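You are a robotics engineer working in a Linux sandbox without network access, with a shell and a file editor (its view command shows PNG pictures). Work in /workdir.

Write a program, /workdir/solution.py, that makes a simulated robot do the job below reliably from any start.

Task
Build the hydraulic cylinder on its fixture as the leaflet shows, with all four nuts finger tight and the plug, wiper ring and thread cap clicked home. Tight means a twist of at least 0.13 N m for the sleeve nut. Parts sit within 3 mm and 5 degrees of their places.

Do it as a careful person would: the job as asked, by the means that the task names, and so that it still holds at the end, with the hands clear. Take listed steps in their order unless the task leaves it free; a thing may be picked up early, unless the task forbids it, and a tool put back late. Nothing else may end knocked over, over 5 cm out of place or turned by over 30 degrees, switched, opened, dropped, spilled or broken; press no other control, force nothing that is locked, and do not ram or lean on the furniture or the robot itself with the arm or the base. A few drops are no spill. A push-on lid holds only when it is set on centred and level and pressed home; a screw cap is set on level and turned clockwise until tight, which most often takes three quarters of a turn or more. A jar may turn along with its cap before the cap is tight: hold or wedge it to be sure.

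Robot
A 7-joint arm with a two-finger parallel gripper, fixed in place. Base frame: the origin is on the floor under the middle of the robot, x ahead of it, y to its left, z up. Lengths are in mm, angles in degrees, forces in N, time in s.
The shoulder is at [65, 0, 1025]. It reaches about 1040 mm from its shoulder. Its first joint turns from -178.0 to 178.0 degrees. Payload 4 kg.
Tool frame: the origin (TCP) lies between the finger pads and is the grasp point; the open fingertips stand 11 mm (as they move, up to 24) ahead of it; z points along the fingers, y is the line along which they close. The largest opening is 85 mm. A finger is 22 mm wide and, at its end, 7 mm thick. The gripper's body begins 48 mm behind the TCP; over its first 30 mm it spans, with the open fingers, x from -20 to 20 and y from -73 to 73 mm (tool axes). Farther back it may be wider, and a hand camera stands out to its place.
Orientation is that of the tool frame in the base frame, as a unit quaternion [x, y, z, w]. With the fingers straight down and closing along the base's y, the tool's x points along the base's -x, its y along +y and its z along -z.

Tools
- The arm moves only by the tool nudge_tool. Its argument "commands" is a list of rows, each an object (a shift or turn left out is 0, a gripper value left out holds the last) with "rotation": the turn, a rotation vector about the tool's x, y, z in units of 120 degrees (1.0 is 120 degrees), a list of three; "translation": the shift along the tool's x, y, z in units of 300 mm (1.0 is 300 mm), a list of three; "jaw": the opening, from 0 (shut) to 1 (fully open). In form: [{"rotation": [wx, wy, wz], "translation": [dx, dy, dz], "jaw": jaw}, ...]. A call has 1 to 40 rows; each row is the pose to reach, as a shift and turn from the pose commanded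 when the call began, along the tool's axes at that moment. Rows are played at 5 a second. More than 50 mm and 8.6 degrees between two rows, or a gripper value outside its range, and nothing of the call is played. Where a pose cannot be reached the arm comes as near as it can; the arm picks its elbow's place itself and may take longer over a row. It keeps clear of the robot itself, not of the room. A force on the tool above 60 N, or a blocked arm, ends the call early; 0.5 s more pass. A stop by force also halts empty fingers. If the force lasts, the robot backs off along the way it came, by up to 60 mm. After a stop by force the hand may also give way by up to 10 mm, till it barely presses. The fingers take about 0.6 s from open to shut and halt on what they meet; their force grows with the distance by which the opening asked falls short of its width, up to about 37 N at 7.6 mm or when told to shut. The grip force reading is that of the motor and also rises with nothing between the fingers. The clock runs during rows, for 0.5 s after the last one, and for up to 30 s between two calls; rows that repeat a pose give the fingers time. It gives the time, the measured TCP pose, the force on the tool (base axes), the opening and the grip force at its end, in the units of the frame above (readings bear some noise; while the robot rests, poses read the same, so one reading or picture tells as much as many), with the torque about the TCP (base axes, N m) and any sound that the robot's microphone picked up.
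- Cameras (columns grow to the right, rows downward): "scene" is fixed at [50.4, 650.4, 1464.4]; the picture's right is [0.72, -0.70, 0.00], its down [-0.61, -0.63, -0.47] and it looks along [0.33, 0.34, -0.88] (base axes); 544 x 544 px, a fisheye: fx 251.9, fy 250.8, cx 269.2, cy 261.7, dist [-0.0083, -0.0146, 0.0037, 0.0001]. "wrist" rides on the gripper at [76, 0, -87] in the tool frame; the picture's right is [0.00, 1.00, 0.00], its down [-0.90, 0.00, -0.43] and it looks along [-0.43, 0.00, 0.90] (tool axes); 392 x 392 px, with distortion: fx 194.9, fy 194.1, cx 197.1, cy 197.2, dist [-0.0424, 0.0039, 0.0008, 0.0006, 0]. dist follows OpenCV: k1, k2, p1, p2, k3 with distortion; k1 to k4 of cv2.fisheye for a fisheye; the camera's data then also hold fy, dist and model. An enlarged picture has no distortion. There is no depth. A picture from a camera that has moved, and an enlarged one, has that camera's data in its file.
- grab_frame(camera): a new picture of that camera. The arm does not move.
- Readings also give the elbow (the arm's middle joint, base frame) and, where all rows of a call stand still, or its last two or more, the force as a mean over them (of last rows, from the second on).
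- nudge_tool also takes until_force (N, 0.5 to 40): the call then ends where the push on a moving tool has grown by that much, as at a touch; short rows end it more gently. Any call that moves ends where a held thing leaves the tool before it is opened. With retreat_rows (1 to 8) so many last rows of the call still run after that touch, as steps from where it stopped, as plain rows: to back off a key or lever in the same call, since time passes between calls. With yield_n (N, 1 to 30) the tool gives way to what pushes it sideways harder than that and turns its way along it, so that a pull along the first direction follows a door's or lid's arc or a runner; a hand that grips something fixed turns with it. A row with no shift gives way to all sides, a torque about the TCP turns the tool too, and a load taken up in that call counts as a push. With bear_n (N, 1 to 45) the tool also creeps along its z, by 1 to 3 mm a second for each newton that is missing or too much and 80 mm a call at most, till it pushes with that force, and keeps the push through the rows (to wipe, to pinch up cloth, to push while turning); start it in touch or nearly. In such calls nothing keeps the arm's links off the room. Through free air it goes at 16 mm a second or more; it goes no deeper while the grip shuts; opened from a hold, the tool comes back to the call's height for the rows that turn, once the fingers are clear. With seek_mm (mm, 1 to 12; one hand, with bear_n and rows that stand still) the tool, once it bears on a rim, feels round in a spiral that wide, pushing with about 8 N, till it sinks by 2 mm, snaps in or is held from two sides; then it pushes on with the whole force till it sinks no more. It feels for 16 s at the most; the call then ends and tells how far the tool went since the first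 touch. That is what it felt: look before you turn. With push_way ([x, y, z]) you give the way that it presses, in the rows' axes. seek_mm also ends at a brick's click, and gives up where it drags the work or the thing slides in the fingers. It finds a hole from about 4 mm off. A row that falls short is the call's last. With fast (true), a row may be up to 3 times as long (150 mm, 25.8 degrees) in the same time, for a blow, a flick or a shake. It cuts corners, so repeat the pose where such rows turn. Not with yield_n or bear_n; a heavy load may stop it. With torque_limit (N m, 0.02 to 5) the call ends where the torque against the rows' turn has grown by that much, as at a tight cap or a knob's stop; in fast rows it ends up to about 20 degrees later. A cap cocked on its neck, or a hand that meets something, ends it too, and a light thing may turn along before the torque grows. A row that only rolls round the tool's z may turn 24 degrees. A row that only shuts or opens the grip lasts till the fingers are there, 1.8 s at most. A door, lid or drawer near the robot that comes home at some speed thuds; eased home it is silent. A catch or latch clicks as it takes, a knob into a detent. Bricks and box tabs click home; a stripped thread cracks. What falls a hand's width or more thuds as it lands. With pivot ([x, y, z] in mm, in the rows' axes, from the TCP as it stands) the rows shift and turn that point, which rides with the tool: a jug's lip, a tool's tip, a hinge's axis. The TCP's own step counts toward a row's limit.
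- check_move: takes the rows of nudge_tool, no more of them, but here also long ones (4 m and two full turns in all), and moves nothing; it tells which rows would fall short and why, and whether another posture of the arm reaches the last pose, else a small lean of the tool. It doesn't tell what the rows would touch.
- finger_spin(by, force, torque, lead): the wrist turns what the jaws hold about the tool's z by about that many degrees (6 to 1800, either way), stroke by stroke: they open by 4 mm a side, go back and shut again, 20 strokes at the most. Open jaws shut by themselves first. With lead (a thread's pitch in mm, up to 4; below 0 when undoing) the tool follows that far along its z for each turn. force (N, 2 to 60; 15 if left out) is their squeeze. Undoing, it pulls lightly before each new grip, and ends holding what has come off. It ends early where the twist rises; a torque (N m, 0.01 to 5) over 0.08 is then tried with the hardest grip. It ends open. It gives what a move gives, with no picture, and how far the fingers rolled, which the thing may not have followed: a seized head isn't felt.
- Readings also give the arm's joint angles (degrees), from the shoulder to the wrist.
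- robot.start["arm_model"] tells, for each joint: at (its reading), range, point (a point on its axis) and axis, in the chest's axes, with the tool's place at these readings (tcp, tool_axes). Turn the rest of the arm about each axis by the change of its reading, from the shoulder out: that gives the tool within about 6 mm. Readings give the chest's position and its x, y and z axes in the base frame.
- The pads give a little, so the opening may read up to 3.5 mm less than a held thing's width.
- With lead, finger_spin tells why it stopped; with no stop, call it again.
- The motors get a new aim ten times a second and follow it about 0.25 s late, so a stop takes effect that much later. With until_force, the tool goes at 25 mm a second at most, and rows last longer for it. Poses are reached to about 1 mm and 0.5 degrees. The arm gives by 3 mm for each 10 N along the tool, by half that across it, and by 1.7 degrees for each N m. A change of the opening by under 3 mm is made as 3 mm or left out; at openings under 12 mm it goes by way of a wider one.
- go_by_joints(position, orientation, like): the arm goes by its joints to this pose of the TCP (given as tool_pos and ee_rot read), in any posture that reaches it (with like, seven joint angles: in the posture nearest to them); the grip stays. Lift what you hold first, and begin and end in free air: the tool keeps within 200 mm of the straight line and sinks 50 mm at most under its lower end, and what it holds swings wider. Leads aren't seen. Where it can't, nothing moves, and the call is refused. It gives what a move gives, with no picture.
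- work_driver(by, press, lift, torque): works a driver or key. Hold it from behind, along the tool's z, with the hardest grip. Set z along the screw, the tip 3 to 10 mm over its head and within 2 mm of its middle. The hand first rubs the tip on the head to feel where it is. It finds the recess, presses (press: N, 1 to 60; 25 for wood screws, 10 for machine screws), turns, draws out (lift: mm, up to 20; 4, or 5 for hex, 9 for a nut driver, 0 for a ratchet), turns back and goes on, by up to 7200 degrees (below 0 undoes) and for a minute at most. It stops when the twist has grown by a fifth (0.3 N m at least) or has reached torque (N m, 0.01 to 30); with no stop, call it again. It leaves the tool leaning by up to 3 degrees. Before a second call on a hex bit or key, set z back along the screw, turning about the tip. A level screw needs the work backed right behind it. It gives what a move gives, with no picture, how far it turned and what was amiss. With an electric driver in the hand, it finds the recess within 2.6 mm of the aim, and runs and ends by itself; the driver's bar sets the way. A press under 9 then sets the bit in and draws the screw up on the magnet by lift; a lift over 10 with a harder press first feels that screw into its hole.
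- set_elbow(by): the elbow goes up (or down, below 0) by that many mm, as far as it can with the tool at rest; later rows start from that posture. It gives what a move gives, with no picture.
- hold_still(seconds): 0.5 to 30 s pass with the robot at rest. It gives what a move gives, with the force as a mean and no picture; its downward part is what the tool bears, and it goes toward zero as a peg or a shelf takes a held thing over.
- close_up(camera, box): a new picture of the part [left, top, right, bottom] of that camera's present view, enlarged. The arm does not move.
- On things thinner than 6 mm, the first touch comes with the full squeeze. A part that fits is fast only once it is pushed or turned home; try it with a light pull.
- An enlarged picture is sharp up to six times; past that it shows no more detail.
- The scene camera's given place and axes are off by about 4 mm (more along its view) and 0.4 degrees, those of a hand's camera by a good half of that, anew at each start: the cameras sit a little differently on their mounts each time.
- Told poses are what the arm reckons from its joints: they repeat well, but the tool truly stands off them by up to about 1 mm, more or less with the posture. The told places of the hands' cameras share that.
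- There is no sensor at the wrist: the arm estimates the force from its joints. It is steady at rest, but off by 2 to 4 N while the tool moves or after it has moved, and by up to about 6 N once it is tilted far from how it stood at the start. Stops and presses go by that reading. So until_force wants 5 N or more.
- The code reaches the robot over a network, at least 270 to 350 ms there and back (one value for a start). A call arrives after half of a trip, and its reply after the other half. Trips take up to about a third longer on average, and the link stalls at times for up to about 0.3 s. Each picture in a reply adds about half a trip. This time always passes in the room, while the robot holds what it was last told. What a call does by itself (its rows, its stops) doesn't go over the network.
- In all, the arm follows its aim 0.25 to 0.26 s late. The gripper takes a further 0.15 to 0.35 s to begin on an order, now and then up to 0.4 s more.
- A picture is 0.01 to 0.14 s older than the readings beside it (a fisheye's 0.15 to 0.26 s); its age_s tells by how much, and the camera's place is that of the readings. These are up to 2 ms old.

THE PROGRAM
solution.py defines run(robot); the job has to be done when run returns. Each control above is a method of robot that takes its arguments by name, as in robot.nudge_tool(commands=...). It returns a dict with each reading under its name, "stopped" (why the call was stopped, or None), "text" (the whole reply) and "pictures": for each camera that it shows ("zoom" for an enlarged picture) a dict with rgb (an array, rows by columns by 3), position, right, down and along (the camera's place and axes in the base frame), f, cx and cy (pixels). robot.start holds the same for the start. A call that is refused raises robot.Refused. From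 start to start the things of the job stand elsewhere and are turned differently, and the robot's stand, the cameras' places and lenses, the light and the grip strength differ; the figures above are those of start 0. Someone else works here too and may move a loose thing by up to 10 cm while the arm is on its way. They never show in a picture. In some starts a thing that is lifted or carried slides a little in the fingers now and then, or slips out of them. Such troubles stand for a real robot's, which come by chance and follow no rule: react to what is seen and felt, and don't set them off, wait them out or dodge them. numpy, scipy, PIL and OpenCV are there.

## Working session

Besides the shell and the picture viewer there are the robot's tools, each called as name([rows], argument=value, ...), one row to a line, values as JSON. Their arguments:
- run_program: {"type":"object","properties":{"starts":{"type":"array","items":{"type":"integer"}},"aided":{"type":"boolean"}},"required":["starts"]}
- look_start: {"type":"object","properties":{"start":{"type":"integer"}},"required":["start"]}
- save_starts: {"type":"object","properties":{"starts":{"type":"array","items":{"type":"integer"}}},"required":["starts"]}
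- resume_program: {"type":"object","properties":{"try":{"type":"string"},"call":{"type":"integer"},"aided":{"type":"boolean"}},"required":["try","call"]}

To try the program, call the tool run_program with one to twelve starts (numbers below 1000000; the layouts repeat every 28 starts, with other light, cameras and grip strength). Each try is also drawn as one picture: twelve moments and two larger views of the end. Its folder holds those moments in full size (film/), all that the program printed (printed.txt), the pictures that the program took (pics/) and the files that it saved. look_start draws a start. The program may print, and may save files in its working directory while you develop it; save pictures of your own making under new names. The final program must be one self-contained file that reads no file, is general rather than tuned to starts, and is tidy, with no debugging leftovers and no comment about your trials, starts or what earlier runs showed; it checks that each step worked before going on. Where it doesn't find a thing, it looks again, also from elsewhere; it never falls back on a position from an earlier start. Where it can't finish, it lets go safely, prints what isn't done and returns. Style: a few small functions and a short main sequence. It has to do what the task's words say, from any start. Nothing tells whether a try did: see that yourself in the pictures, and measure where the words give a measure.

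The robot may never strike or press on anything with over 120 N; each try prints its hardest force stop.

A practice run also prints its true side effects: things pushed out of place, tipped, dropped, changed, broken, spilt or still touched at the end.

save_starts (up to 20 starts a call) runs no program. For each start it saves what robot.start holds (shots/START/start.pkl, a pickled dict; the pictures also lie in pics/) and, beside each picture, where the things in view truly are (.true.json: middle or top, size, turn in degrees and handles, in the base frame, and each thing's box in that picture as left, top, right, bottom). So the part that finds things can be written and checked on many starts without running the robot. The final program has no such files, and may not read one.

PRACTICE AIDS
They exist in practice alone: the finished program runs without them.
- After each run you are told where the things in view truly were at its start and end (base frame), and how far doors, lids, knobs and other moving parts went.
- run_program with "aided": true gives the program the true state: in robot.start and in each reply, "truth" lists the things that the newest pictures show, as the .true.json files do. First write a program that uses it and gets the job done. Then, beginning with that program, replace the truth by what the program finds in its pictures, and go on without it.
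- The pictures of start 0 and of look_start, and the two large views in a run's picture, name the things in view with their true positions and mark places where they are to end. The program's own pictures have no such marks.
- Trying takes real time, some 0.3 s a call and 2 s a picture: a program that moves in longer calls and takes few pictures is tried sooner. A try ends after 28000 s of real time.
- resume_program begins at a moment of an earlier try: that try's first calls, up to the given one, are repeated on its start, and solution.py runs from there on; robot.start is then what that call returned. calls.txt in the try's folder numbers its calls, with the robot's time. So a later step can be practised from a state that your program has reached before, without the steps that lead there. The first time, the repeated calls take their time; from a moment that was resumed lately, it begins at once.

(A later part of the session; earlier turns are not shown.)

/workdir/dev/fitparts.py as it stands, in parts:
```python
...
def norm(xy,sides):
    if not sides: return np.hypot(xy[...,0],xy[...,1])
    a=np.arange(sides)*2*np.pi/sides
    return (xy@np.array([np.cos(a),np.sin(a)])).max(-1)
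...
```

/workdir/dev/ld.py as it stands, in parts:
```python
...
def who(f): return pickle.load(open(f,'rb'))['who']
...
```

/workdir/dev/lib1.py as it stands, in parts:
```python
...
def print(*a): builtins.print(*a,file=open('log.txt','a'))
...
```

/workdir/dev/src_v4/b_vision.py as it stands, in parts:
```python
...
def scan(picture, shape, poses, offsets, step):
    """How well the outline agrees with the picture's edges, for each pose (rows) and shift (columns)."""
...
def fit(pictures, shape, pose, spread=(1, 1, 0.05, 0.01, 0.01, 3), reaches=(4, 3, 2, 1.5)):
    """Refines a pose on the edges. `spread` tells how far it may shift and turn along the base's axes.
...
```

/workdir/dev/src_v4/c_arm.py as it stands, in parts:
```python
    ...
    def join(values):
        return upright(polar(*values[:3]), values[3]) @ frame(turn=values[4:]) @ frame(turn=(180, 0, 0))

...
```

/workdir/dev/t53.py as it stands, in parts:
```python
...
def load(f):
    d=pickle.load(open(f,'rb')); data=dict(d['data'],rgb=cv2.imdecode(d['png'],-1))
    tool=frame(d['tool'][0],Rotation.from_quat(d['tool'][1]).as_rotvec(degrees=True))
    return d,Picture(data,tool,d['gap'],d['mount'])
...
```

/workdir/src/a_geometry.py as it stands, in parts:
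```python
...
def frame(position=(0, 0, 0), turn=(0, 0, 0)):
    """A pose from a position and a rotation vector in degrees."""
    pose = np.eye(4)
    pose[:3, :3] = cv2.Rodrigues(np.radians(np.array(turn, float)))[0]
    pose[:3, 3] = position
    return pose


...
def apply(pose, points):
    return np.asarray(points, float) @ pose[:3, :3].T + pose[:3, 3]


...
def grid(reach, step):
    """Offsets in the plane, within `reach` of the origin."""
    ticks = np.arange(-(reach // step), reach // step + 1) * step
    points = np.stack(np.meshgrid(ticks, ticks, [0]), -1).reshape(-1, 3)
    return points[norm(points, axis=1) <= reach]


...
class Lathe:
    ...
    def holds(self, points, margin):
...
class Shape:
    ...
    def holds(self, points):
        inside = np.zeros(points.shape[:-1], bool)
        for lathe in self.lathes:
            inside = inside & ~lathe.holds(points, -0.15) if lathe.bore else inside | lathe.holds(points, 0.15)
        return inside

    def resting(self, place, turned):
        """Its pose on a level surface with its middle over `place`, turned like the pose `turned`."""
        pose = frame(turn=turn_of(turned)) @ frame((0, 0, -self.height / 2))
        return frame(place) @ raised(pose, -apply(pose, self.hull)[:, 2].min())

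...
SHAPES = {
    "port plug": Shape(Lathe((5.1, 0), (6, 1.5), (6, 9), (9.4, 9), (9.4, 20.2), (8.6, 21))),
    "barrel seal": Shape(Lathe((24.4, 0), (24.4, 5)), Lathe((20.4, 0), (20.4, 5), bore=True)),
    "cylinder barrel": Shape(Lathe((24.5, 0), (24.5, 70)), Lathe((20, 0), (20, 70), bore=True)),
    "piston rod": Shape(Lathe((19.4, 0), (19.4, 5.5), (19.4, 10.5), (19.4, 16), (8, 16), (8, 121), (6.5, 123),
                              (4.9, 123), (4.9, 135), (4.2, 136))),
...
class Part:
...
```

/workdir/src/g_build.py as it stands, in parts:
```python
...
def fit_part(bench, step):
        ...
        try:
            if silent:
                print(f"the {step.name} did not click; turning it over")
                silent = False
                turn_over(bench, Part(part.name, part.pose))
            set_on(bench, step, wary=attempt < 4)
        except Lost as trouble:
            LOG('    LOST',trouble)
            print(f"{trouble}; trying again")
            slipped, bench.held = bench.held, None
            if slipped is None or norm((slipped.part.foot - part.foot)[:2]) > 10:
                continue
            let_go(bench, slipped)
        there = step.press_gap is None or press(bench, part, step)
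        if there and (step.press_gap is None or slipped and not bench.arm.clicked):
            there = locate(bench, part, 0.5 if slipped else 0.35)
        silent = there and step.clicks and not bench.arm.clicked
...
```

View /workdir/runs/055_start9/film.png

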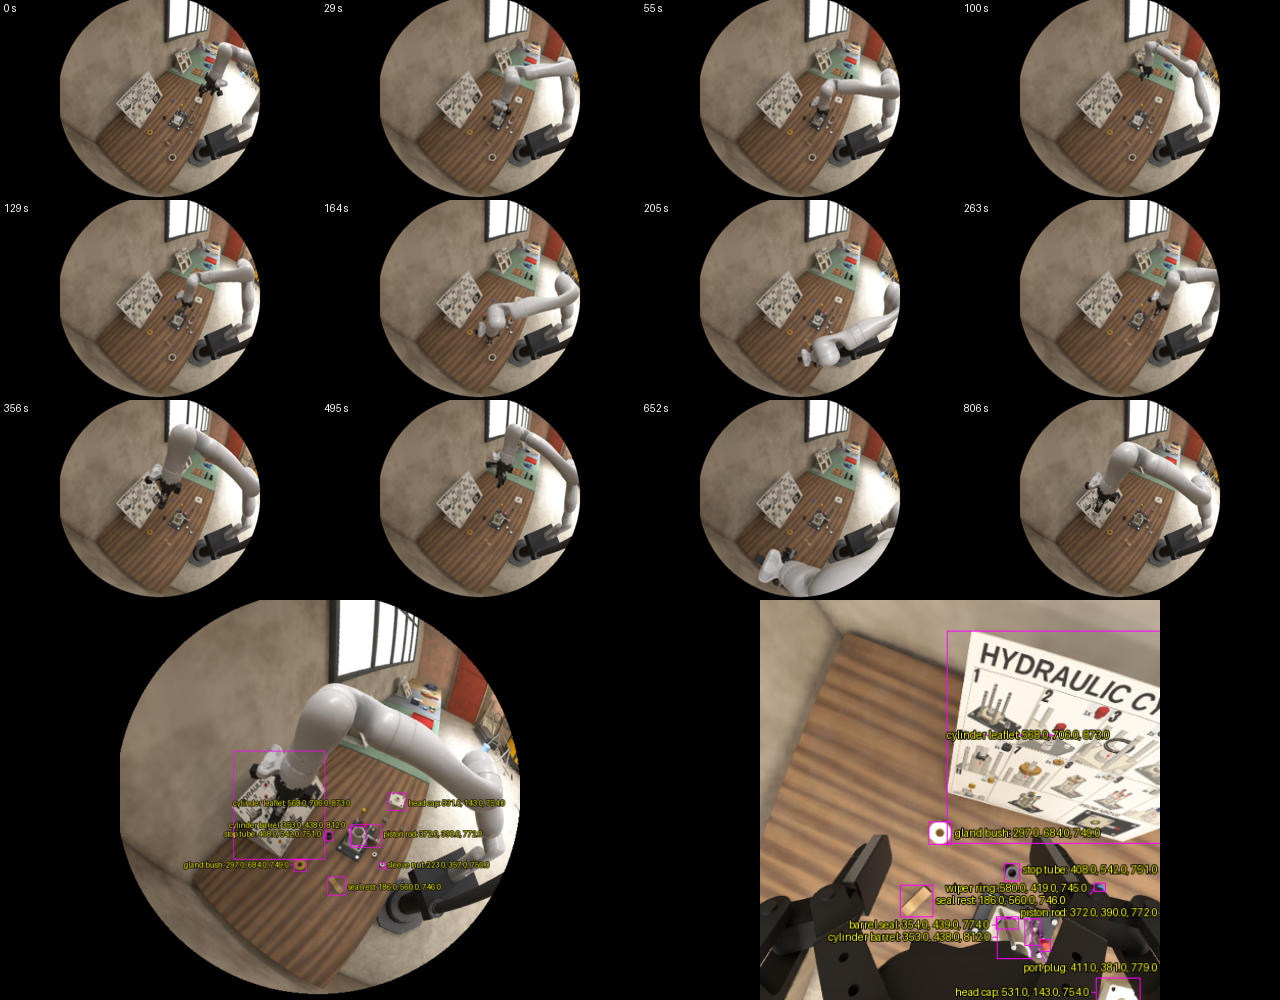

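```bash
cd /workdir && cat dev/wrap.py dev/aid.py; grep -n "close_up" runs/055_start9/log.txt | sed -n 38,70p | cut -c1-200; cat dev/mont.py; cat dev/t55.py
```

```text
# ======== development wrapper ========
import pickle as _pk, time as _time, inspect as _ins, traceback as _tb
def LOG(*a):
    with open('log.txt','a') as f: print(*a,file=f)
_STD=('clock','tool_pos','ee_rot','wrist_force','ft_torque','finger_gap','grasp_force','joint angles','elbow','chest position','chest axes',"joints allow a turn about the tool's z of")
class Spy:
    def __init__(s,robot,n0=0):
        s._r=robot; s.start=dict(robot.start); s.Refused=robot.Refused; s.n=n0; s.truth={}; s._last=robot.start.get('truth'); s._t=_time.time()
        if 'wrist' not in (s.start.get('pictures') or {}):
            s.start['pictures']=robot.grab_frame(camera='wrist')['pictures']; s.n=globals().get('N0',0)+1
    def __getattr__(s,name):
        def call(**k):
            who='<'.join(f.function for f in _ins.stack(0)[1:7] if f.function not in ('play','run','_run','<module>','_run_code','_run_module_as_main','<lambda>'))
            opt={a:(len(b) if a=='commands' else b) for a,b in k.items() if a not in('position','orientation','like')}
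            if 'commands' in k: opt['d']=(np.array(k['commands'][-1]['translation'])*300).round(1).tolist(); opt['jaw']=round(k['commands'][-1].get('jaw',-1/85)*85,1)
            try: o=getattr(s._r,name)(**k)
            except s._r.Refused as e: LOG('REFUSED',name,who,opt,e); raise
            s.n+=1
            if 'truth' in o: s._last=o['truth']
            if 'tool_pos' in o:
                R=Rotation.from_quat(o['ee_rot']).as_matrix()
                extra=[l for l in o['text'].split('\n') if l.split(':')[0] not in _STD]
                LOG(f"{s.n} {o['clock']} {name[:6]} {who} {opt} p{o['tool_pos']} yaw{np.degrees(np.arctan2(R[1,0],R[0,0])):.1f} z{np.degrees(R[:2,2]).round(1)} F{o['wrist_force']} T{o['ft_torque']} g{o['finger_gap']}/{o['grasp_force']} j{np.round(o['joint angles']).astype(int).tolist()}",o['stopped'] or '',extra or '')
                s._o=o
            else: LOG(s.n,name,who,opt)
            if o.get('pictures'):
                for c,p in o['pictures'].items():
                    last=s.__dict__.get('_o',s.start)
                    _pk.dump(dict(data={a:b for a,b in p.items() if a!='rgb'},png=cv2.imencode('.png',p['rgb'])[1],tool=(last['tool_pos'],last['ee_rot']),gap=last['finger_gap'],truth=o.get('truth'),who=who,mount=getattr(s.__dict__.get('arm'),'mount',None),fixture=getattr(s.__dict__.get('bench'),'fixture',None),fitted=[(p.name,p.pose) for p in getattr(s.__dict__.get('bench'),'fitted',[])]),open(f'p{s.n:04d}.pk','wb'))
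            return o
        return call
_arm_init=Arm.__init__
def _init(self,robot): _arm_init(self,robot); robot.arm=self
Arm.__init__=_init
_bench_init=Bench.__init__
def _binit(self,arm): arm.robot.bench=self; _bench_init(self,arm); LOG('    FIX',self.fixture[:3,3].round(2).tolist(),round(yaw_of(self.fixture),2),arm.mount[:3,3].round(2).tolist(),turn_of(arm.mount).round(2).tolist())
Bench.__init__=_binit
def DBG(*a): pass
def _near(arm,part,r=60):
    ts=[t for t in arm.robot._last or [] if t['name']==part.name and norm(t['centre']-part.middle)<r]
    return min(ts,key=lambda t:norm(t['centre']-part.middle),default=None)
def TRUE(arm,bench,part):
    if arm.robot._last is not None and part.name in ('port plug','barrel seal','gland bush','wiper ring','thread cap'): look_at(arm,part)
    for t in arm.robot._last or []:
        p=apply(inv(bench.fixture),t['centre'])
        if t['name'] in SHAPES and norm(p[:2])<100 and p[2]>30 and (t is _near(arm,part) or 1<t['tilt']<179): LOG('    TRUE',t['name'],(p-(0,0,SHAPES[t['name']].height/2)).round(1).tolist(),'tilt',t['tilt'])
def HELD(arm,bench,part,held):
    look_at(arm,part); t=_near(arm,part)
    if t: LOG('    HELD',part.name,(apply(inv(arm.tool),t['centre'])-apply(held,(0,0,part.shape.height/2))).round(1).tolist(),'tilt',t['tilt'],round(part.tilt))
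def FOUND(bench,found):
    for p in found:
        if bench.arm.robot._last and _near(bench.arm,p,20) is None: LOG('    FALSE',p.name,round(p.tilt),round(p.score,2))
def MEASURED(bench,part,matches,best):
    t=_near(bench.arm,best)
    LOG('    measured',part.name,[(round(m.tilt),round(float(m.score),2)) for m in matches],'true',t and (t['tilt'],(best.middle-t['centre']).round(1).tolist()),'at',apply(inv(bench.fixture),best.middle).round().tolist())
def SLID(arm,grasp,drop,share):
    t=_near(arm,grasp.part)
    LOG('    HELD',grasp.part.name,t and (apply(inv(arm.tool),t['centre'])-apply(grasp.held,(0,0,grasp.part.shape.height/2))).round(1).tolist(),'tilt',t and t['tilt'],round(grasp.part.tilt),'slid',round(drop,1),round(share,2))
def PERCHED(bench,name,best):
    t=best and _near(bench.arm,best)
    LOG('    perched',name,best and (apply(inv(bench.fixture),best.middle).round().tolist(),round(best.tilt),round(best.score,2)),'true',t and (t['tilt'],(best.middle-t['centre']).round(1).tolist()))
140:113 close_up look<inspect<find<fetch<set_on<fit_part {'camera': 'wrist', 'box': [117, 68, 275, 226]}
141:114 close_up look<look_at<measure<find<fetch<set_on {'camera': 'wrist', 'box': [142, 93, 250, 201]}
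143:116 close_up look<look_at<measure<find<fetch<set_on {'camera': 'wrist', 'box': [147, 174, 247, 274]}
147:118 close_up look<look_at<take<fetch<set_on<fit_part {'camera': 'wrist', 'box': [113, 100, 279, 266]}
151:121 close_up look<look_at<take<fetch<set_on<fit_part {'camera': 'wrist', 'box': [86, 100, 306, 320]}
156:125 close_up look<inspect<find<fetch<set_on<fit_part {'camera': 'wrist', 'box': [116, 69, 274, 227]}
158:127 close_up look<inspect<survey<find<fetch<set_on {'camera': 'wrist', 'box': [114, 65, 278, 229]}
160:129 close_up look<inspect<survey<find<fetch<set_on {'camera': 'wrist', 'box': [116, 68, 278, 230]}
162:131 close_up look<inspect<survey<find<fetch<set_on {'camera': 'wrist', 'box': [115, 66, 279, 230]}
164:133 close_up look<inspect<survey<find<fetch<set_on {'camera': 'wrist', 'box': [114, 67, 276, 229]}
166:135 close_up look<inspect<survey<find<fetch<set_on {'camera': 'wrist', 'box': [114, 65, 278, 229]}
168:137 close_up look<inspect<survey<find<fetch<set_on {'camera': 'wrist', 'box': [115, 65, 279, 229]}
171:139 close_up look<inspect<survey<find<fetch<set_on {'camera': 'wrist', 'box': [114, 65, 278, 229]}
173:141 close_up look<inspect<survey<find<fetch<set_on {'camera': 'wrist', 'box': [116, 67, 278, 229]}
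175:143 close_up look<inspect<find<fetch<set_on<fit_part {'camera': 'wrist', 'box': [118, 69, 276, 227]}
177:145 close_up look<inspect<find<fetch<set_on<fit_part {'camera': 'wrist', 'box': [117, 69, 275, 227]}
179:147 close_up look<find_perched<find<fetch<set_on<fit_part {'camera': 'wrist', 'box': [113, 64, 279, 230]}
181:149 close_up look<find_perched<find<fetch<set_on<fit_part {'camera': 'wrist', 'box': [117, 144, 277, 304]}
184:152 close_up look<find_perched<find<fetch<set_on<fit_part {'camera': 'wrist', 'box': [116, 145, 276, 305]}
186:154 close_up look<find_perched<find<fetch<set_on<fit_part {'camera': 'wrist', 'box': [117, 145, 275, 303]}
190:157 close_up look<inspect<survey<find<fetch<set_on {'camera': 'wrist', 'box': [114, 65, 278, 229]}
192:159 close_up look<inspect<survey<find<fetch<set_on {'camera': 'wrist', 'box': [115, 67, 277, 229]}
194:161 close_up look<inspect<survey<find<fetch<set_on {'camera': 'wrist', 'box': [115, 67, 277, 229]}
197:164 close_up look<inspect<survey<find<fetch<set_on {'camera': 'wrist', 'box': [116, 67, 278, 229]}
199:166 close_up look<inspect<survey<find<fetch<set_on {'camera': 'wrist', 'box': [114, 65, 278, 229]}
202:168 close_up look<inspect<survey<find<fetch<set_on {'camera': 'wrist', 'box': [114, 65, 278, 229]}
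205:170 close_up look<inspect<find<fetch<set_on<fit_part {'camera': 'wrist', 'box': [117, 69, 275, 227]}
207:172 close_up look<find_perched<find<fetch<set_on<fit_part {'camera': 'wrist', 'box': [113, 65, 279, 231]}
210:175 close_up look<find_perched<find<fetch<set_on<fit_part {'camera': 'wrist', 'box': [116, 144, 276, 304]}
213:178 close_up look<find_perched<find<fetch<set_on<fit_part {'camera': 'wrist', 'box': [117, 144, 277, 304]}
215:180 close_up look<find_perched<find<fetch<set_on<fit_part {'camera': 'wrist', 'box': [116, 144, 276, 304]}
219:183 close_up look<inspect<survey<find<fetch<set_on {'camera': 'wrist', 'box': [116, 67, 278, 229]}
221:185 close_up look<inspect<survey<find<fetch<set_on {'camera': 'wrist', 'box': [115, 67, 277, 229]}
import sys,pickle,numpy as np,cv2,glob
from PIL import Image
def mont(files,out,cols=3,size=None,rot=False,labels=True):
    ims=[]
    for f in files:
        im=pickle.load(open(f,'rb'))['rgb'] if f.endswith('pkl') else np.array(Image.open(f).convert('RGB'))
        im=np.ascontiguousarray(im[::-1,::-1] if rot else im)
        if size: im=cv2.resize(im,(size,size),interpolation=cv2.INTER_CUBIC if size>im.shape[0] else cv2.INTER_AREA)
        if labels: cv2.putText(im,f.split('/')[-1][:-4],(3,14),0,0.5,(255,255,0),1)
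        ims.append(im)
    while len(ims)%cols: ims.append(np.zeros_like(ims[0]))
    Image.fromarray(np.vstack([np.hstack(ims[i:i+cols]) for i in range(0,len(ims),cols)])).save(out)
if __name__=='__main__':
    mont(sys.argv[5:],sys.argv[1],int(sys.argv[2]),int(sys.argv[3]),sys.argv[4]=='r')
import glob
exec(''.join(open(f).read() for f in sorted(glob.glob('/workdir/src/*.py'))))
p=Part('barrel seal',frame((500,300,760),(10,17,0)))
g=grasps(p); print(len(g),round(p.tilt),sorted({round(apply(x.tool(),(0,0,fingertip(7.6)))[2]-760,1) for x in g if x.lean==0}), TOPS.shape)
```

```bash
cd /workdir && sed -n 148,156p runs/055_start9/log.txt | cut -c1-420; python3 - <<'E'
import pickle,cv2,numpy as np
from PIL import Image
ims=[]
for n in (147,149,152,154):
    d=pickle.load(open(f'runs/055_start9/p{n:04d}.pk','rb')); im=cv2.imdecode(d['png'],1); ims.append(cv2.resize(im,(560,560),interpolation=cv2.INTER_CUBIC))
print([t for t in d['truth'] if t['name']=='piston rod'])
Image.fromarray(np.vstack([np.hstack(ims[:2]),np.hstack(ims[2:])])).save('dev/m55.png')
E
```

```text
    sight piston rod [-0.1, -0.1, -0.0] 0.76
119 258.3 nudge_ take<fetch<set_on<fit_part<build {'commands': 8, 'until_force': 12, 'd': [0.1, -0.0, 55.5], 'jaw': -1.0} p[317.1, 328.5, 856.5] yaw46.7 z[-0.1 -0.2] F[-1.1, 0.0, 1.9] T[-0.1, -0.18, 0.09] g28.3/0.2 j[51, 29, -1, 108, 1, 44, -6]  
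120 260.1 nudge_ jaws<take<fetch<set_on<fit_part {'commands': 3, 'd': [0.0, 0.0, 0.0], 'jaw': 0.0} p[317.1, 328.6, 856.7] yaw46.7 z[-0.1 -0.2] F[-1.2, 0.3, 1.8] T[-0.16, -0.23, 0.12] g16.1/45.5 j[51, 29, -1, 108, 1, 44, -6]  ['mean force: [-1.22, 0.12, 1.82]']
121 close_up look<look_at<take<fetch<set_on<fit_part {'camera': 'wrist', 'box': [86, 100, 306, 320]}
122 262.8 nudge_ take<fetch<set_on<fit_part<build {'commands': 6, 'd': [-0.1, 0.0, -60.0], 'jaw': -1.0} p[316.3, 328.9, 916.0] yaw46.7 z[-0.1 -0.2] F[-2.5, 1.9, -3.0] T[-0.22, -0.38, 0.01] g16.1/46.1 j[51, 23, -1, 103, 1, 54, -6]  
123 264.4 nudge_ travel<carry<hold_over<set_on<fit_part {'commands': 9, 'd': [105.2, -48.8, -65.6], 'jaw': -1.0} p[316.7, 327.9, 1019.5] yaw46.7 z[-0.   0.1] F[-1.2, 1.4, 0.9] T[-0.13, -0.29, -0.01] g0.0/32.4 j[50, 16, -2, 92, 0, 71, -6] stopped in row 4: the held thing left the tool; the commanded pose is now the measured one ['stopped in row 4: the held thing left the tool; the commanded pose is now the measured on
    LOST the piston rod slipped out
124 265.8 nudge_ travel<face<inspect<find<fetch {'commands': 3, 'd': [-51.1, 4.6, -19.2], 'jaw': 85.0} p[285.0, 287.1, 1038.1] yaw51.8 z[6.4 7.7] F[-0.2, 2.0, 1.2] T[-0.26, -0.16, -0.11] g84.7/0.1 j[49, 2, -3, 107, 1, 61, -1]  
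125 close_up look<inspect<find<fetch<set_on<fit_part {'camera': 'wrist', 'box': [116, 69, 274, 227]}
[{'name': 'piston rod', 'centre': [372.0, 390.0, 772.0], 'size': [39.0, 39.0, 136.0], 'yaw': 131.0, 'tilt': 79, 'foot_top_z': [733.0, 811.0]}]
```

View /workdir/dev/m55.png

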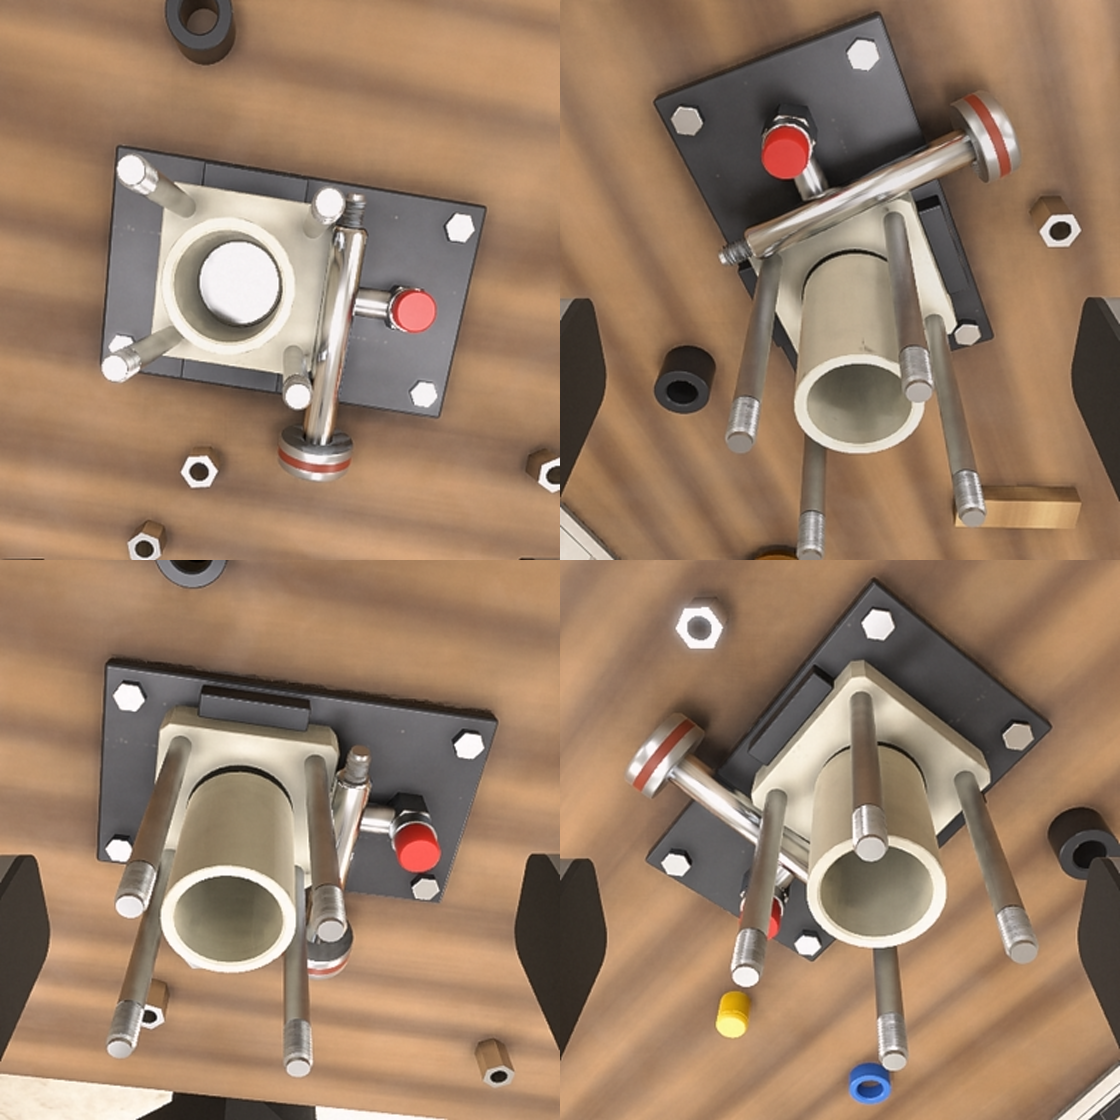

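```bash
cd /workdir && cat dev/slips2.py; echo; for d in runs/0[2-5]*; do n=${d#runs/}; n=${n%%_*}; case $n in 053|054) continue;; esac; grep -h "slipped out" $d/printed.txt 2>/dev/null | sed "s|^|${d#runs/} |"; done | awk '{print}' | sed 's/; trying again//' | awk '{k=$1; $1=""; a[k]=a[k] "|" $0} END{for(k in a) print k,a[k]}' | sed 's/ the //g; s/ slipped out//g' | sort; ls -d runs/0[2-5]* | wc -l; grep -l Stopped runs/0[3-5]*/printed.txt | while read f; do echo $f $(grep -h Stopped $f | cut -c1-70); done
```

```text
import glob,re,sys,os,numpy as np
rows=[];N=0
for d in sorted(glob.glob('/workdir/runs/*')):
    if d.split('/')[-1][:3]<'020' or not os.path.exists(d+'/log.txt'): continue
    L=open(d+'/log.txt').read().split('\n'); p0=None; fx=None
    for i,l in enumerate(L):
        if l.startswith('    FIX'): fx=np.array(eval(re.search(r'\[.*?\]',l)[0])); yaw=np.radians(float(l.split('] ')[1].split()[0]))
        if 'jaws<take' in l and "'jaw': 0.0" in l: p0=np.array(eval(re.search(r' p(\[.*?\])',l)[1])); N+=1
        m=re.match(r'    LOST the ([a-z ]+) slipped out',l)
        if m and p0 is not None and fx is not None:
            prev=next(x for x in L[i::-1] if ' p[' in x); p=np.array(eval(re.search(r' p(\[.*?\])',prev)[1]))
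            nxt=next((x for x in L[i:] if x.startswith('    measured '+m[1])),None)
            if not nxt or ' at ' not in nxt: continue
            R=np.array([[np.cos(yaw),np.sin(yaw)],[-np.sin(yaw),np.cos(yaw)]]); q=R@(p-fx)[:2]
            at=np.array(eval(nxt.split(' at ')[1]))
            rows.append((round(p[2]-p0[2]),round(np.linalg.norm((p-p0)[:2])),m[1],round(np.linalg.norm(at[:2]-q)),re.search(r'true \(?(\w+)',nxt)[1]))
print(N,len(rows))
for r in sorted(rows): print('up %d side %d %s -> %d mm away, tilt %s'%r)

023_start29 | lost:sleeve nut
028_start57 |cylinder barrel|gland bush
028_start59 |piston rod|gland bush|sleeve nut|sleeve nut
029_start59 |port plug|port plug
032_start102 |head cap
032_start103 |stop tube
037_start104 |head cap|head cap|head cap
037_start105 |sleeve nut
037_start106 |head cap|sleeve nut
037_start107 |stop tube|gland bush
037_start109 |cylinder barrel|piston rod
038_start137 |piston rod|piston rod
040_start142 |sleeve nut|wiper ring
040_start143 |stop tube
040_start145 |cylinder barrel|head cap
040_start146 |piston rod|piston rod
043_start10 |stop tube
043_start18 |wiper ring
043_start2 |sleeve nut|sleeve nut
043_start27 |stop tube|sleeve nut
044_start10 |port plug
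044_start13 |head cap| lay lostsleeve nut
046_start89 |stop tube| flip lostwiper ring
047_start152 |head cap|sleeve nut|sleeve nut|thread cap
047_start161 |piston rod
047_start164 |gland bush
048_start152 |barrel seal
049_start193 |piston rod|wiper ring
049_start93 |gland bush
049_start94 |sleeve nut
050_start199 |cylinder barrel
050_start214 |stop tube|stop tube
050_start221 |cylinder barrel
051_start226 |stop tube
051_start233 |cylinder barrel|wiper ring
051_start238 |cylinder barrel
052_start22 |barrel seal
052_start233 | first 1 mm 1 deg; moved 63 mm -46 deg; back 1 mm 0 deg; test lostseal rest| back 2 mm 0 deg; moved 29 mm 50 deg;seal rest|seal rest
055_start233 |stop tube
055_start9 |piston rod
178
runs/032_start102/printed.txt Stopped: the head cap was not found. Not done: head cap, sleeve nut, s
runs/037_start107/printed.txt Stopped: there is no room to take the sleeve nut. Not done: sleeve nut
runs/040_start142/printed.txt Stopped: the wiper ring does not go home. Not done: wiper ring, thread
runs/043_start10/printed.txt Stopped: the arm fell short of a pose. Not done: wiper ring, thread ca
runs/043_start13/printed.txt Stopped: the arm fell short of a pose. Not done: wiper ring, thread ca
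runs/043_start2/printed.txt Stopped: the arm fell short of a pose. Not done: wiper ring, thread ca
runs/044_start10/printed.txt Stopped: the port plug was not found. Not done: port plug, barrel seal
runs/044_start2/printed.txt Stopped: the wiper ring was not found. Not done: wiper ring, thread ca
runs/044_start24/printed.txt Stopped: the cylinder barrel was not found. Not done: cylinder barrel,
runs/050_start221/printed.txt Stopped: the cylinder barrel was not found. Not done: cylinder barrel,
runs/052_start22/printed.txt Stopped: the cylinder barrel was not found. Not done: cylinder barrel,
runs/053_start13/printed.txt Stopped: the barrel seal was not found. Not done: barrel seal, tidying
runs/053_start24/printed.txt Stopped: the barrel seal could not be fitted. Not done: barrel seal, t
runs/053_start6/printed.txt Stopped: the barrel seal could not be fitted. Not done: barrel seal, t
runs/054_start1/printed.txt Stopped: the barrel seal was not found. Not done: barrel seal, cylinde
runs/054_start16/printed.txt Stopped: the cylinder barrel was not found. Not done: cylinder barrel,
runs/054_start17/printed.txt Stopped: the barrel seal was not found. Not done: barrel seal, cylinde
runs/054_start24/printed.txt Stopped: there is no room to take the stop tube. Not done: stop tube,
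runs/054_start27/printed.txt Stopped: the barrel seal was not found. Not done: barrel seal, cylinde
runs/054_start6/printed.txt Stopped: the piston rod could not be fitted. Not done: piston rod, sto
runs/055_start9/printed.txt Stopped: the piston rod was not found. Not done: piston rod, stop tube
```

```bash
cd /workdir && cat dev/t54.py; cat dev/e28.py dev/cfg.py; nproc
```

```text
import glob,pickle,sys,cv2,numpy as np
from PIL import Image
rows=[]
for s in sys.argv[2:]:
    ims=[]
    for f in sorted(glob.glob(f'/workdir/runs/{sys.argv[1]}_start{s}/p*.pk')):
        d=pickle.load(open(f,'rb'))
        if '_views' in d['who']: ims.append(cv2.resize(cv2.imdecode(d['png'],-1),(280,280),interpolation=cv2.INTER_AREA))
    rows.append(np.hstack(ims[-4:]))
Image.fromarray(np.vstack(rows)).save('/workdir/dev/m53.png')
# drops parts on the last stretch of the carry
_hold_over=hold_over; _dropped=set(); _rng=None
def _views(bench):
    middle=apply(bench.fixture,(20,0,50)); seen=[]
    for views,turn in ((FROM_ABOVE,0),(ASLANT,-120),(ASLANT,0),(ASLANT,120)):
        if bench.face(middle,300,views,turn): bench.arm.look(middle,120); seen+=bench.arm.robot._last or []
    return seen
def hold_over(bench,grasp,step):
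    global _rng
    arm=bench.arm; i=next(k for k,s in enumerate(LEAFLET) if s is step)
    if _rng is None: _rng=np.random.default_rng(int(abs(arm.mount[0,3])*1e6))
    if i in DROP_STEPS and i not in _dropped:
        _dropped.add(i)
        turn=yaw_of(pointing((0,0,0),90)@grasp.held)
        tool=bench.fixture@upright((*step.at,step.entry+18),turn)@inv(grasp.held); h=bench.free_height(grasp.part)
        up,over=(within_reach(raised(p,max(h-p[2,3],0))) for p in (arm.aim,tool))
        arm.move(up); path=swing(up,over,arm.reply['joint angles'][6]); d=_rng.uniform(15,65)
        way=(path[-3][:3,3] if len(path)>2 else up[:3,3])-over[:3,3]; way[2]=0
        arm.travel(frame(way/norm(way)*d)@over,h); check_grip(bench,grasp)
        arm.jaws(grasp.width+8); arm.jaws(0); tool=arm.tool.copy()
        ts=[t for t in _views(bench) if t['name']==step.name and not any(norm(t['centre']-f.middle)<6 for f in bench.fitted)]
        where=ts and (apply(inv(bench.fixture),(t:=min(ts,key=lambda t:(t['tilt']==0 and t['centre'][2]<bench.level+13,norm((t['centre']-tool[:3,3])[:2]))))['centre']).round().astype(int).tolist(),t['tilt'])
        LOG('    DROPPED',step.name,round(d),where); print('D',step.name,where,end=' ')
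        bench.loose.append(Part(step.name,upright((*tool[:2,3],bench.level)),2))
        raise Lost('x')
    return _hold_over(bench,grasp,step)
DROP_STEPS=(1,2,3,4,5); del LEAFLET[6:]
2
```

```bash
cd /workdir && grep -H DROPPED runs/05[34]*/log.txt | sed 's/log.txt: *//'; cat dev/t53.py; cat dev/ld.py | head -30
```

```text
runs/053_start0/DROPPED port plug 40 ([134, -70, 12], 180)
runs/053_start13/DROPPED port plug 50 ([131, 33, 10], 65)
runs/053_start13/DROPPED barrel seal 30 ([-29, -37, 29], 42)
runs/053_start17/DROPPED port plug 27 ([201, -97, 9], 90)
runs/053_start17/DROPPED barrel seal 24 ([165, -74, 2], 180)
runs/053_start24/DROPPED port plug 34 ([227, 16, 10], 90)
runs/053_start24/DROPPED barrel seal 49 ([-81, 51, 11], 21)
runs/053_start27/DROPPED port plug 16 ([358, -59, 11], 90)
runs/053_start27/DROPPED barrel seal 26 ([-17, 0, 43], 161)
runs/053_start6/DROPPED port plug 41 ([26, 156, 11], 180)
runs/053_start6/DROPPED barrel seal 17 ([12, 3, 43], 160)
runs/054_start1/DROPPED barrel seal 54 ([-35, -27, 29], 45)
runs/054_start16/DROPPED barrel seal 17 ([-11, 191, 12], 160)
runs/054_start16/DROPPED cylinder barrel 64 ([749, -63, 25], 90)
runs/054_start17/DROPPED barrel seal 21 ([202, -424, -692], 0)
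runs/054_start24/DROPPED barrel seal 61 ([-116, -68, 9], 165)
runs/054_start24/DROPPED cylinder barrel 62 ([-175, 201, 24], 90)
runs/054_start24/DROPPED piston rod 18 ([-83, 66, 14], 96)
runs/054_start24/DROPPED stop tube 34 ([-7, -80, 15], 90)
runs/054_start27/DROPPED barrel seal 45 ([-452, -35, 26], 90)
runs/054_start6/DROPPED barrel seal 36 ([-100, 28, 3], 0)
runs/054_start6/DROPPED cylinder barrel 63 ([96, -95, 25], 90)
runs/054_start6/DROPPED piston rod 49 ([-162, -10, 15], 96)
import glob,pickle,sys,time
from multiprocessing import Pool
exec(''.join(open(f).read() for f in sorted(glob.glob('/workdir/src/*.py'))))
cv2.setNumThreads(1)
def load(f):
    d=pickle.load(open(f,'rb')); data=dict(d['data'],rgb=cv2.imdecode(d['png'],-1))
    tool=frame(d['tool'][0],Rotation.from_quat(d['tool'][1]).as_rotvec(degrees=True))
    return d,Picture(data,tool,d['gap'],d['mount'])
def job(run):
    out=[]; rng=np.random.default_rng(1); n=0; first=0
    for f in sorted(glob.glob(run+'/p*.pk')):
        d=pickle.load(open(f,'rb'))
        if 'inspect' not in d['who'] or not d['truth']: continue
        t=[t for t in d['truth'] if t['name']=='seal rest']
        if not t: continue
        t=t[0]; c=np.array(t['centre']); d,p=load(f)
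        if not p.shows(p.project(c+45*direction(np.arange(0,360,45)))).all(): continue
        seal=[s for s in d['truth'] if s['name']=='barrel seal' and norm((s['centre']-c)[:2])<10]
        yaw=[v for k,v in t.items() if k.startswith('turn') or k=='yaw'][0]; level=d['fixture'][2,3]
        if seal and first<1: first+=1; r=match([p],'seal rest',(*c[:2],level),0,12,1.5); kind='home'; empty=0
        elif not seal and n<2:
            n+=1; t0=time.time(); r=match([p],'seal rest',(*(c[:2]+rng.uniform(-50,50,2)),level),0,120,1.5); kind='bare %.0fs'%(time.time()-t0)
            away=c[:2]+(p.ground(p.centre,level)-c)[:2]/max(norm((p.ground(p.centre,level)-c)[:2]),1)*150
            empty=match([p],'seal rest',(*away,level),0,120,1.5).score
        else: continue
        out.append(f"{kind} s{r.score:.2f} e{norm((r.middle-c)[:2]):.1f}/{wrap(r.yaw-yaw,180):.0f} f{empty:.2f}")
    return run[-9:]+' '+' | '.join(out)
with Pool(4) as P:
    for l in P.imap(job,sorted(glob.glob('/workdir/runs/04[34689]_start*'))): print(l,flush=True)
import pickle,glob,sys,re,os
from PIL import Image
for _f in sorted(glob.glob('/workdir/src/*.py')): exec(compile(open(_f).read(),_f,'exec'))
def load(f,mount=None):
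    d=pickle.load(open(f,'rb')); data=dict(d['data'],rgb=cv2.imdecode(d['png'],1))
    tool=frame(d['tool'][0],Rotation.from_quat(d['tool'][1]).as_rotvec(degrees=True))
    m=mount if mount is not None else d['mount'] if d['mount'] is not None else np.eye(4)
    p=Picture(data,tool,d['gap'],m); p.truth=d['truth']; p.who=d['who']; p.name=f; p.fixture=d.get('fixture'); p.fitted=[Part(*x) for x in d.get('fitted',[])]; return p
def who(f): return pickle.load(open(f,'rb'))['who']
def overlay(p,items=(),sc=1,text=None):
    im=cv2.resize(p.rgb.astype(np.uint8),None,fx=sc,fy=sc,interpolation=cv2.INTER_CUBIC)
    for shape,pose in items:
        pts,n=p.outline(shape,pose)
        for q in p.project(apply(pose,pts)):
            if np.abs(q).max()<2000: cv2.circle(im,tuple(((q+0.5)*sc*16-8).astype(int)),10,(0,255,0),-1,cv2.LINE_AA,4)
    if text: cv2.putText(im,text,(3,14),0,0.45,(255,255,0),1)
    return im
def sheet(ims,cols,out='/workdir/v/a.png',size=None):
    ims=[cv2.resize(i,(size,size*i.shape[0]//i.shape[1]),interpolation=cv2.INTER_AREA) if size else i for i in ims]
    while len(ims)%cols: ims.append(ims[0]*0)
    Image.fromarray(np.vstack([np.hstack(ims[i:i+cols]) for i in range(0,len(ims),cols)]).astype(np.uint8)).save(out)

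def LOG(*a): pass
def DBG(*a): pass
```

```bash
cd /workdir && cat > dev/t56.py <<'E'
exec(open('/workdir/dev/ld.py').read())
import time
from multiprocessing import Pool
cv2.setNumThreads(1)
def tumbled(pictures,name,fixture,solids,top):
    shape=SHAPES[name]; centre=apply(fixture,(20,0,0))
    turns=Rotation.random(int(12*shape.size),random_state=0).as_rotvec(degrees=True)
    poses=[shape.resting(centre,frame(turn=turn)) for turn in turns]
    offsets=np.vstack([grid(135,3),grid(110,3)+(0,0,8),grid(60,3)+apply(fixture,(0,0,top))-centre])
    for p in pictures: p.others=[]
    scores=sum(scan(p,shape,poses,offsets,3) for p in pictures)
    for p in pictures: p.others=solids
    rows,scores=scores.argmax(0),scores.max(0)
    out=[]
    for _ in range(40):
        k=scores.argmax(); s=scores[k]
        scores[norm(offsets-offsets[k],axis=1)<7]=-9
        part=Part(name,*fit(pictures,shape,frame(offsets[k])@poses[rows[k]],(2,2,2,6,6,6),(6,6,4,3,2,1.5)))
        inside=sum(solid.shape.holds(apply(inv(solid.pose),part.hull)).mean() for solid in solids)
        out.append((part,inside,s,len(out)))
    return out
def groups():
    for run in sorted(glob.glob('/workdir/runs/05[34]_start*')):
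        fs=[f for f in sorted(glob.glob(run+'/p*.pk')) if '_views' in who(f)]
        names=re.findall(r'DROPPED ([a-z ]+) \d',open(run+'/log.txt').read())
        for i,n in enumerate(names): yield run,n,fs[4*i:4*i+4]
    yield '/workdir/runs/055_start9','piston rod',[f'/workdir/runs/055_start9/p{n:04d}.pk' for n in (147,149,152,154)]
def job(a):
    run,name,fs=a; ps=[load(f) for f in fs]; fx=ps[0].fixture; t0=time.time()
    ts=[t for p in ps for t in p.truth if t['name']==name]
    out=tumbled(ps,name,fx,ps[0].fitted+[Part('fixture',fx)],32)
    out.sort(key=lambda o:-o[0].score)
    t=ts[0] if ts else None
    return f"{run[-11:]} {name} true {t and (apply(inv(fx),t['centre']).round().astype(int).tolist(),t['tilt'])} {time.time()-t0:.0f}s | "+' | '.join(f"s{p.score:.2f} in{i:.2f} #{k} t{p.tilt:.0f} e{norm(p.middle-t['centre']) if t else -1:.0f}" for p,i,s,k in out[:1]+[o for o in out if not t or norm(o[0].middle-t['centre'])>8][:2])
if __name__=='__main__':
    with Pool(2) as P:
        for l in P.imap(job,list(groups())[::-1]): print(l,flush=True)
E
OMP_NUM_THREADS=1 OPENBLAS_NUM_THREADS=1 timeout 570 python3 dev/t56.py
```

```text
/055_start9 piston rod true ([48, -21, 32], 79) 125s | s0.70 in0.01 #30 t79 e1 | s0.41 in0.14 #36 t139 e83 | s0.40 in0.55 #11 t24 e59
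/054_start6 piston rod true ([-162, -10, 15], 96) 125s | s0.37 in0.55 #27 t23 e184 | s0.37 in0.55 #27 t23 e184 | s0.37 in0.08 #35 t140 e138
/054_start6 cylinder barrel true ([96, -95, 25], 90) 68s | s0.71 in0.00 #0 t90 e1 | s0.50 in0.27 #4 t74 e155 | s0.45 in0.30 #35 t76 e158
/054_start6 barrel seal true ([-100, 28, 3], 0) 38s | s0.84 in0.00 #0 t178 e2 | s0.46 in0.00 #31 t80 e169 | s0.44 in0.00 #3 t166 e9
054_start27 barrel seal true ([-452, -35, 26], 90) 37s | s0.42 in0.12 #39 t91 e416 | s0.42 in0.12 #39 t91 e416 | s0.41 in0.00 #3 t98 e445
054_start24 stop tube true ([-7, -80, 15], 90) 30s | s0.85 in0.00 #0 t90 e1 | s0.64 in0.31 #35 t96 e91 | s0.62 in0.42 #27 t80 e45
054_start24 piston rod true ([-83, 66, 14], 96) 125s | s0.41 in0.08 #7 t142 e146 | s0.41 in0.08 #7 t142 e146 | s0.37 in0.09 #20 t152 e137
054_start24 cylinder barrel true ([-175, 201, 24], 90) 67s | s0.55 in0.31 #5 t96 e248 | s0.55 in0.31 #5 t96 e248 | s0.54 in0.23 #20 t98 e265
054_start24 barrel seal true ([-116, -68, 9], 165) 37s | s0.51 in0.27 #0 t16 e137 | s0.51 in0.27 #0 t16 e137 | s0.51 in0.00 #31 t96 e183
054_start17 barrel seal true ([202, -424, -692], 0) 37s | s0.57 in0.74 #19 t31 e855 | s0.57 in0.74 #19 t31 e855 | s0.51 in0.00 #35 t93 e847
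054_start16 cylinder barrel true ([749, -63, 25], 90) 68s | s0.55 in0.27 #26 t76 e782 | s0.55 in0.27 #26 t76 e782 | s0.50 in0.28 #9 t76 e779
054_start16 barrel seal true ([-11, 191, 12], 160) 39s | s0.48 in0.09 #12 t91 e204 | s0.48 in0.09 #12 t91 e204 | s0.44 in0.00 #32 t95 e215
/054_start1 barrel seal true ([-35, -27, 29], 45) 35s | s0.78 in0.00 #1 t134 e1 | s0.58 in0.24 #36 t73 e98 | s0.53 in0.01 #13 t125 e8
/053_start6 barrel seal true ([12, 3, 43], 160) 36s | s0.76 in0.00 #0 t17 e1 | s0.58 in0.47 #36 t47 e24 | s0.57 in0.42 #23 t116 e26
/053_start6 port plug true ([26, 156, 11], 180) 18s | s0.62 in0.11 #5 t22 e163 | s0.62 in0.11 #5 t22 e163 | s0.55 in0.00 #0 t151 e136
053_start27 barrel seal true ([-17, 0, 43], 161) 39s | s0.80 in0.00 #0 t19 e1 | s0.51 in0.52 #12 t141 e24 | s0.51 in0.43 #39 t80 e27
053_start27 port plug true ([358, -59, 11], 90) 18s | s0.66 in0.00 #1 t2 e355 | s0.66 in0.00 #1 t2 e355 | s0.65 in0.38 #30 t83 e392
053_start24 barrel seal true ([-81, 51, 11], 21) 38s | s0.89 in0.00 #0 t21 e2 | s0.57 in0.73 #11 t143 e96 | s0.52 in0.00 #39 t96 e101
053_start24 port plug true ([227, 16, 10], 90) 18s | s0.68 in0.28 #18 t86 e218 | s0.68 in0.28 #18 t86 e218 | s0.68 in0.07 #3 t19 e146
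053_start17 barrel seal true ([165, -74, 2], 180) 38s | s0.59 in0.78 #10 t30 e182 | s0.59 in0.78 #10 t30 e182 | s0.50 in0.00 #37 t93 e123
053_start17 port plug true ([201, -97, 9], 90) 18s | s0.73 in0.00 #0 t9 e159 | s0.73 in0.00 #0 t9 e159 | s0.70 in0.13 #19 t20 e153
053_start13 barrel seal true ([-29, -37, 29], 42) 38s | s0.66 in0.02 #1 t36 e3 | s0.55 in0.73 #5 t35 e47 | s0.55 in0.07 #3 t134 e9
053_start13 port plug true ([131, 33, 10], 65) 18s | s0.57 in0.81 #35 t102 e124 | s0.57 in0.81 #35 t102 e124 | s0.57 in0.11 #6 t21 e59
```

```bash
cd /workdir && python3 dev/slips2.py; head -c 1800 dev/t48.py; echo; grep -l plan_grasp dev/t*.py; ls shots | head -50 | tr '\n' ' '
```

```text
1376 31
up 26 side 444 head cap -> 3 mm away, tilt 0
up 39 side 6 barrel seal -> 23 mm away, tilt 18
up 39 side 7 barrel seal -> 22 mm away, tilt 19
up 47 side 0 barrel seal -> 20 mm away, tilt 17
up 47 side 8 barrel seal -> 21 mm away, tilt 19
up 51 side 1 sleeve nut -> 3 mm away, tilt 0
up 51 side 1 stop tube -> 3 mm away, tilt 0
up 55 side 2 sleeve nut -> 3 mm away, tilt 0
up 58 side 0 stop tube -> 1 mm away, tilt 0
up 58 side 2 gland bush -> 3 mm away, tilt 0
up 59 side 0 stop tube -> 1 mm away, tilt 0
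up 59 side 1 piston rod -> 12 mm away, tilt 96
up 60 side 0 port plug -> 104 mm away, tilt 180
up 60 side 0 sleeve nut -> 27 mm away, tilt 90
up 60 side 0 sleeve nut -> 28 mm away, tilt 90
up 60 side 0 wiper ring -> 8 mm away, tilt 0
up 60 side 1 port plug -> 77 mm away, tilt 65
up 60 side 4 barrel seal -> 27 mm away, tilt 19
up 61 side 0 cylinder barrel -> 4 mm away, tilt 0
up 61 side 0 piston rod -> 95 mm away, tilt 96
up 61 side 0 port plug -> 17 mm away, tilt 90
up 61 side 0 sleeve nut -> 1 mm away, tilt 0
up 164 side 72 piston rod -> 143 mm away, tilt 98
up 176 side 132 barrel seal -> 133 mm away, tilt 150
up 200 side 130 gland bush -> 33 mm away, tilt 0
up 201 side 213 sleeve nut -> 177 mm away, tilt 90
up 202 side 299 sleeve nut -> 63 mm away, tilt 0
up 204 side 39 gland bush -> 25 mm away, tilt 0
up 204 side 155 stop tube -> 55 mm away, tilt 0
up 208 side 2 wiper ring -> 10 mm away, tilt 180
up 212 side 2 wiper ring -> 114 mm away, tilt 180
import sys,os; os.environ['OMP_NUM_THREADS']='1'; os.environ['OPENBLAS_NUM_THREADS']='1'; N=int(sys.argv[1]); sys.argv=sys.argv[:1]+['no']
exec(open('/workdir/dev/t42.py').read())
import time
from multiprocessing import Pool
def j6(tool):
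    wrist = apply(tool, (0, 0, -WRIST_LENGTH)); span = norm(wrist - SHOULDER)
    pitch = (np.arcsin((SHOULDER[2] - wrist[2]) / span) + np.arccos((FOREARM ** 2 + span ** 2 - UPPER_ARM ** 2) / (2 * FOREARM * span)))
    forearm = upright(wrist, heading(wrist)) @ frame(turn=(0, np.degrees(pitch), 0))
    return np.degrees(np.arccos((inv(forearm) @ tool)[0, 2]))
def trav(a,b,height):
    up, over = (within_reach(raised(pose, max(height - pose[2, 3], 0))) for pose in (a,b))
    return max(map(j6,[up]+swing(up,over,roll(a))+between(over,b)))
def one(seed):
    rng=np.random.default_rng(seed); n=int(rng.integers(28)); k=int(rng.choice([0,2,3,4,5,6,7,10,11,11,12,12])); name=LEAFLET[k].name
    b=mk(n); b.known_spots=[apply(b.fixture,FIXTURE.hull)]+[p.middle for p in b.loose]
    for s in LEAFLET[:k+1]:
        last=next(p for p in b.loose if p.name==s.name); b.loose.remove(last)
    b.fitted=[Part(s.name,b.fixture@upright((*s.at,s.seat))) for s in LEAFLET[:k]]
    tilt=rng.choice(FALLEN[name]+((180,) if name=='wiper ring' else ()))
    for _ in range(200):
        spot=last.middle+(b.fixture[:3,3]-last.middle)*rng.uniform(0,.6)+rng.normal(0,15,3); spot[2]=740
        p=Part(name,last.shape.resting(spot,upright((0,0,0),rng.uniform(0,360))@frame(turn=(0,tilt,0))))
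        if cKDTree(b.things()[:,:2]).query(p.hull[:,:2])[0].min()>8: break
    b.loose.append(p)
    class A: tool=lookout(heading(p.middle))
    b.arm=A; log=[]; worst=0; t0=time.time()
    try:
        for i in range(8):
            g=plan_grasp(b,p); worst=max(worst,trav(A.tool,bac
dev/t42.py
dev/t48.py
0 1 10 11 12 13 14 15 16 17 18 19 2 20 21 22 23 24 25 26 27 28 29 3 30 31 4 5 6 7 8 9 
```

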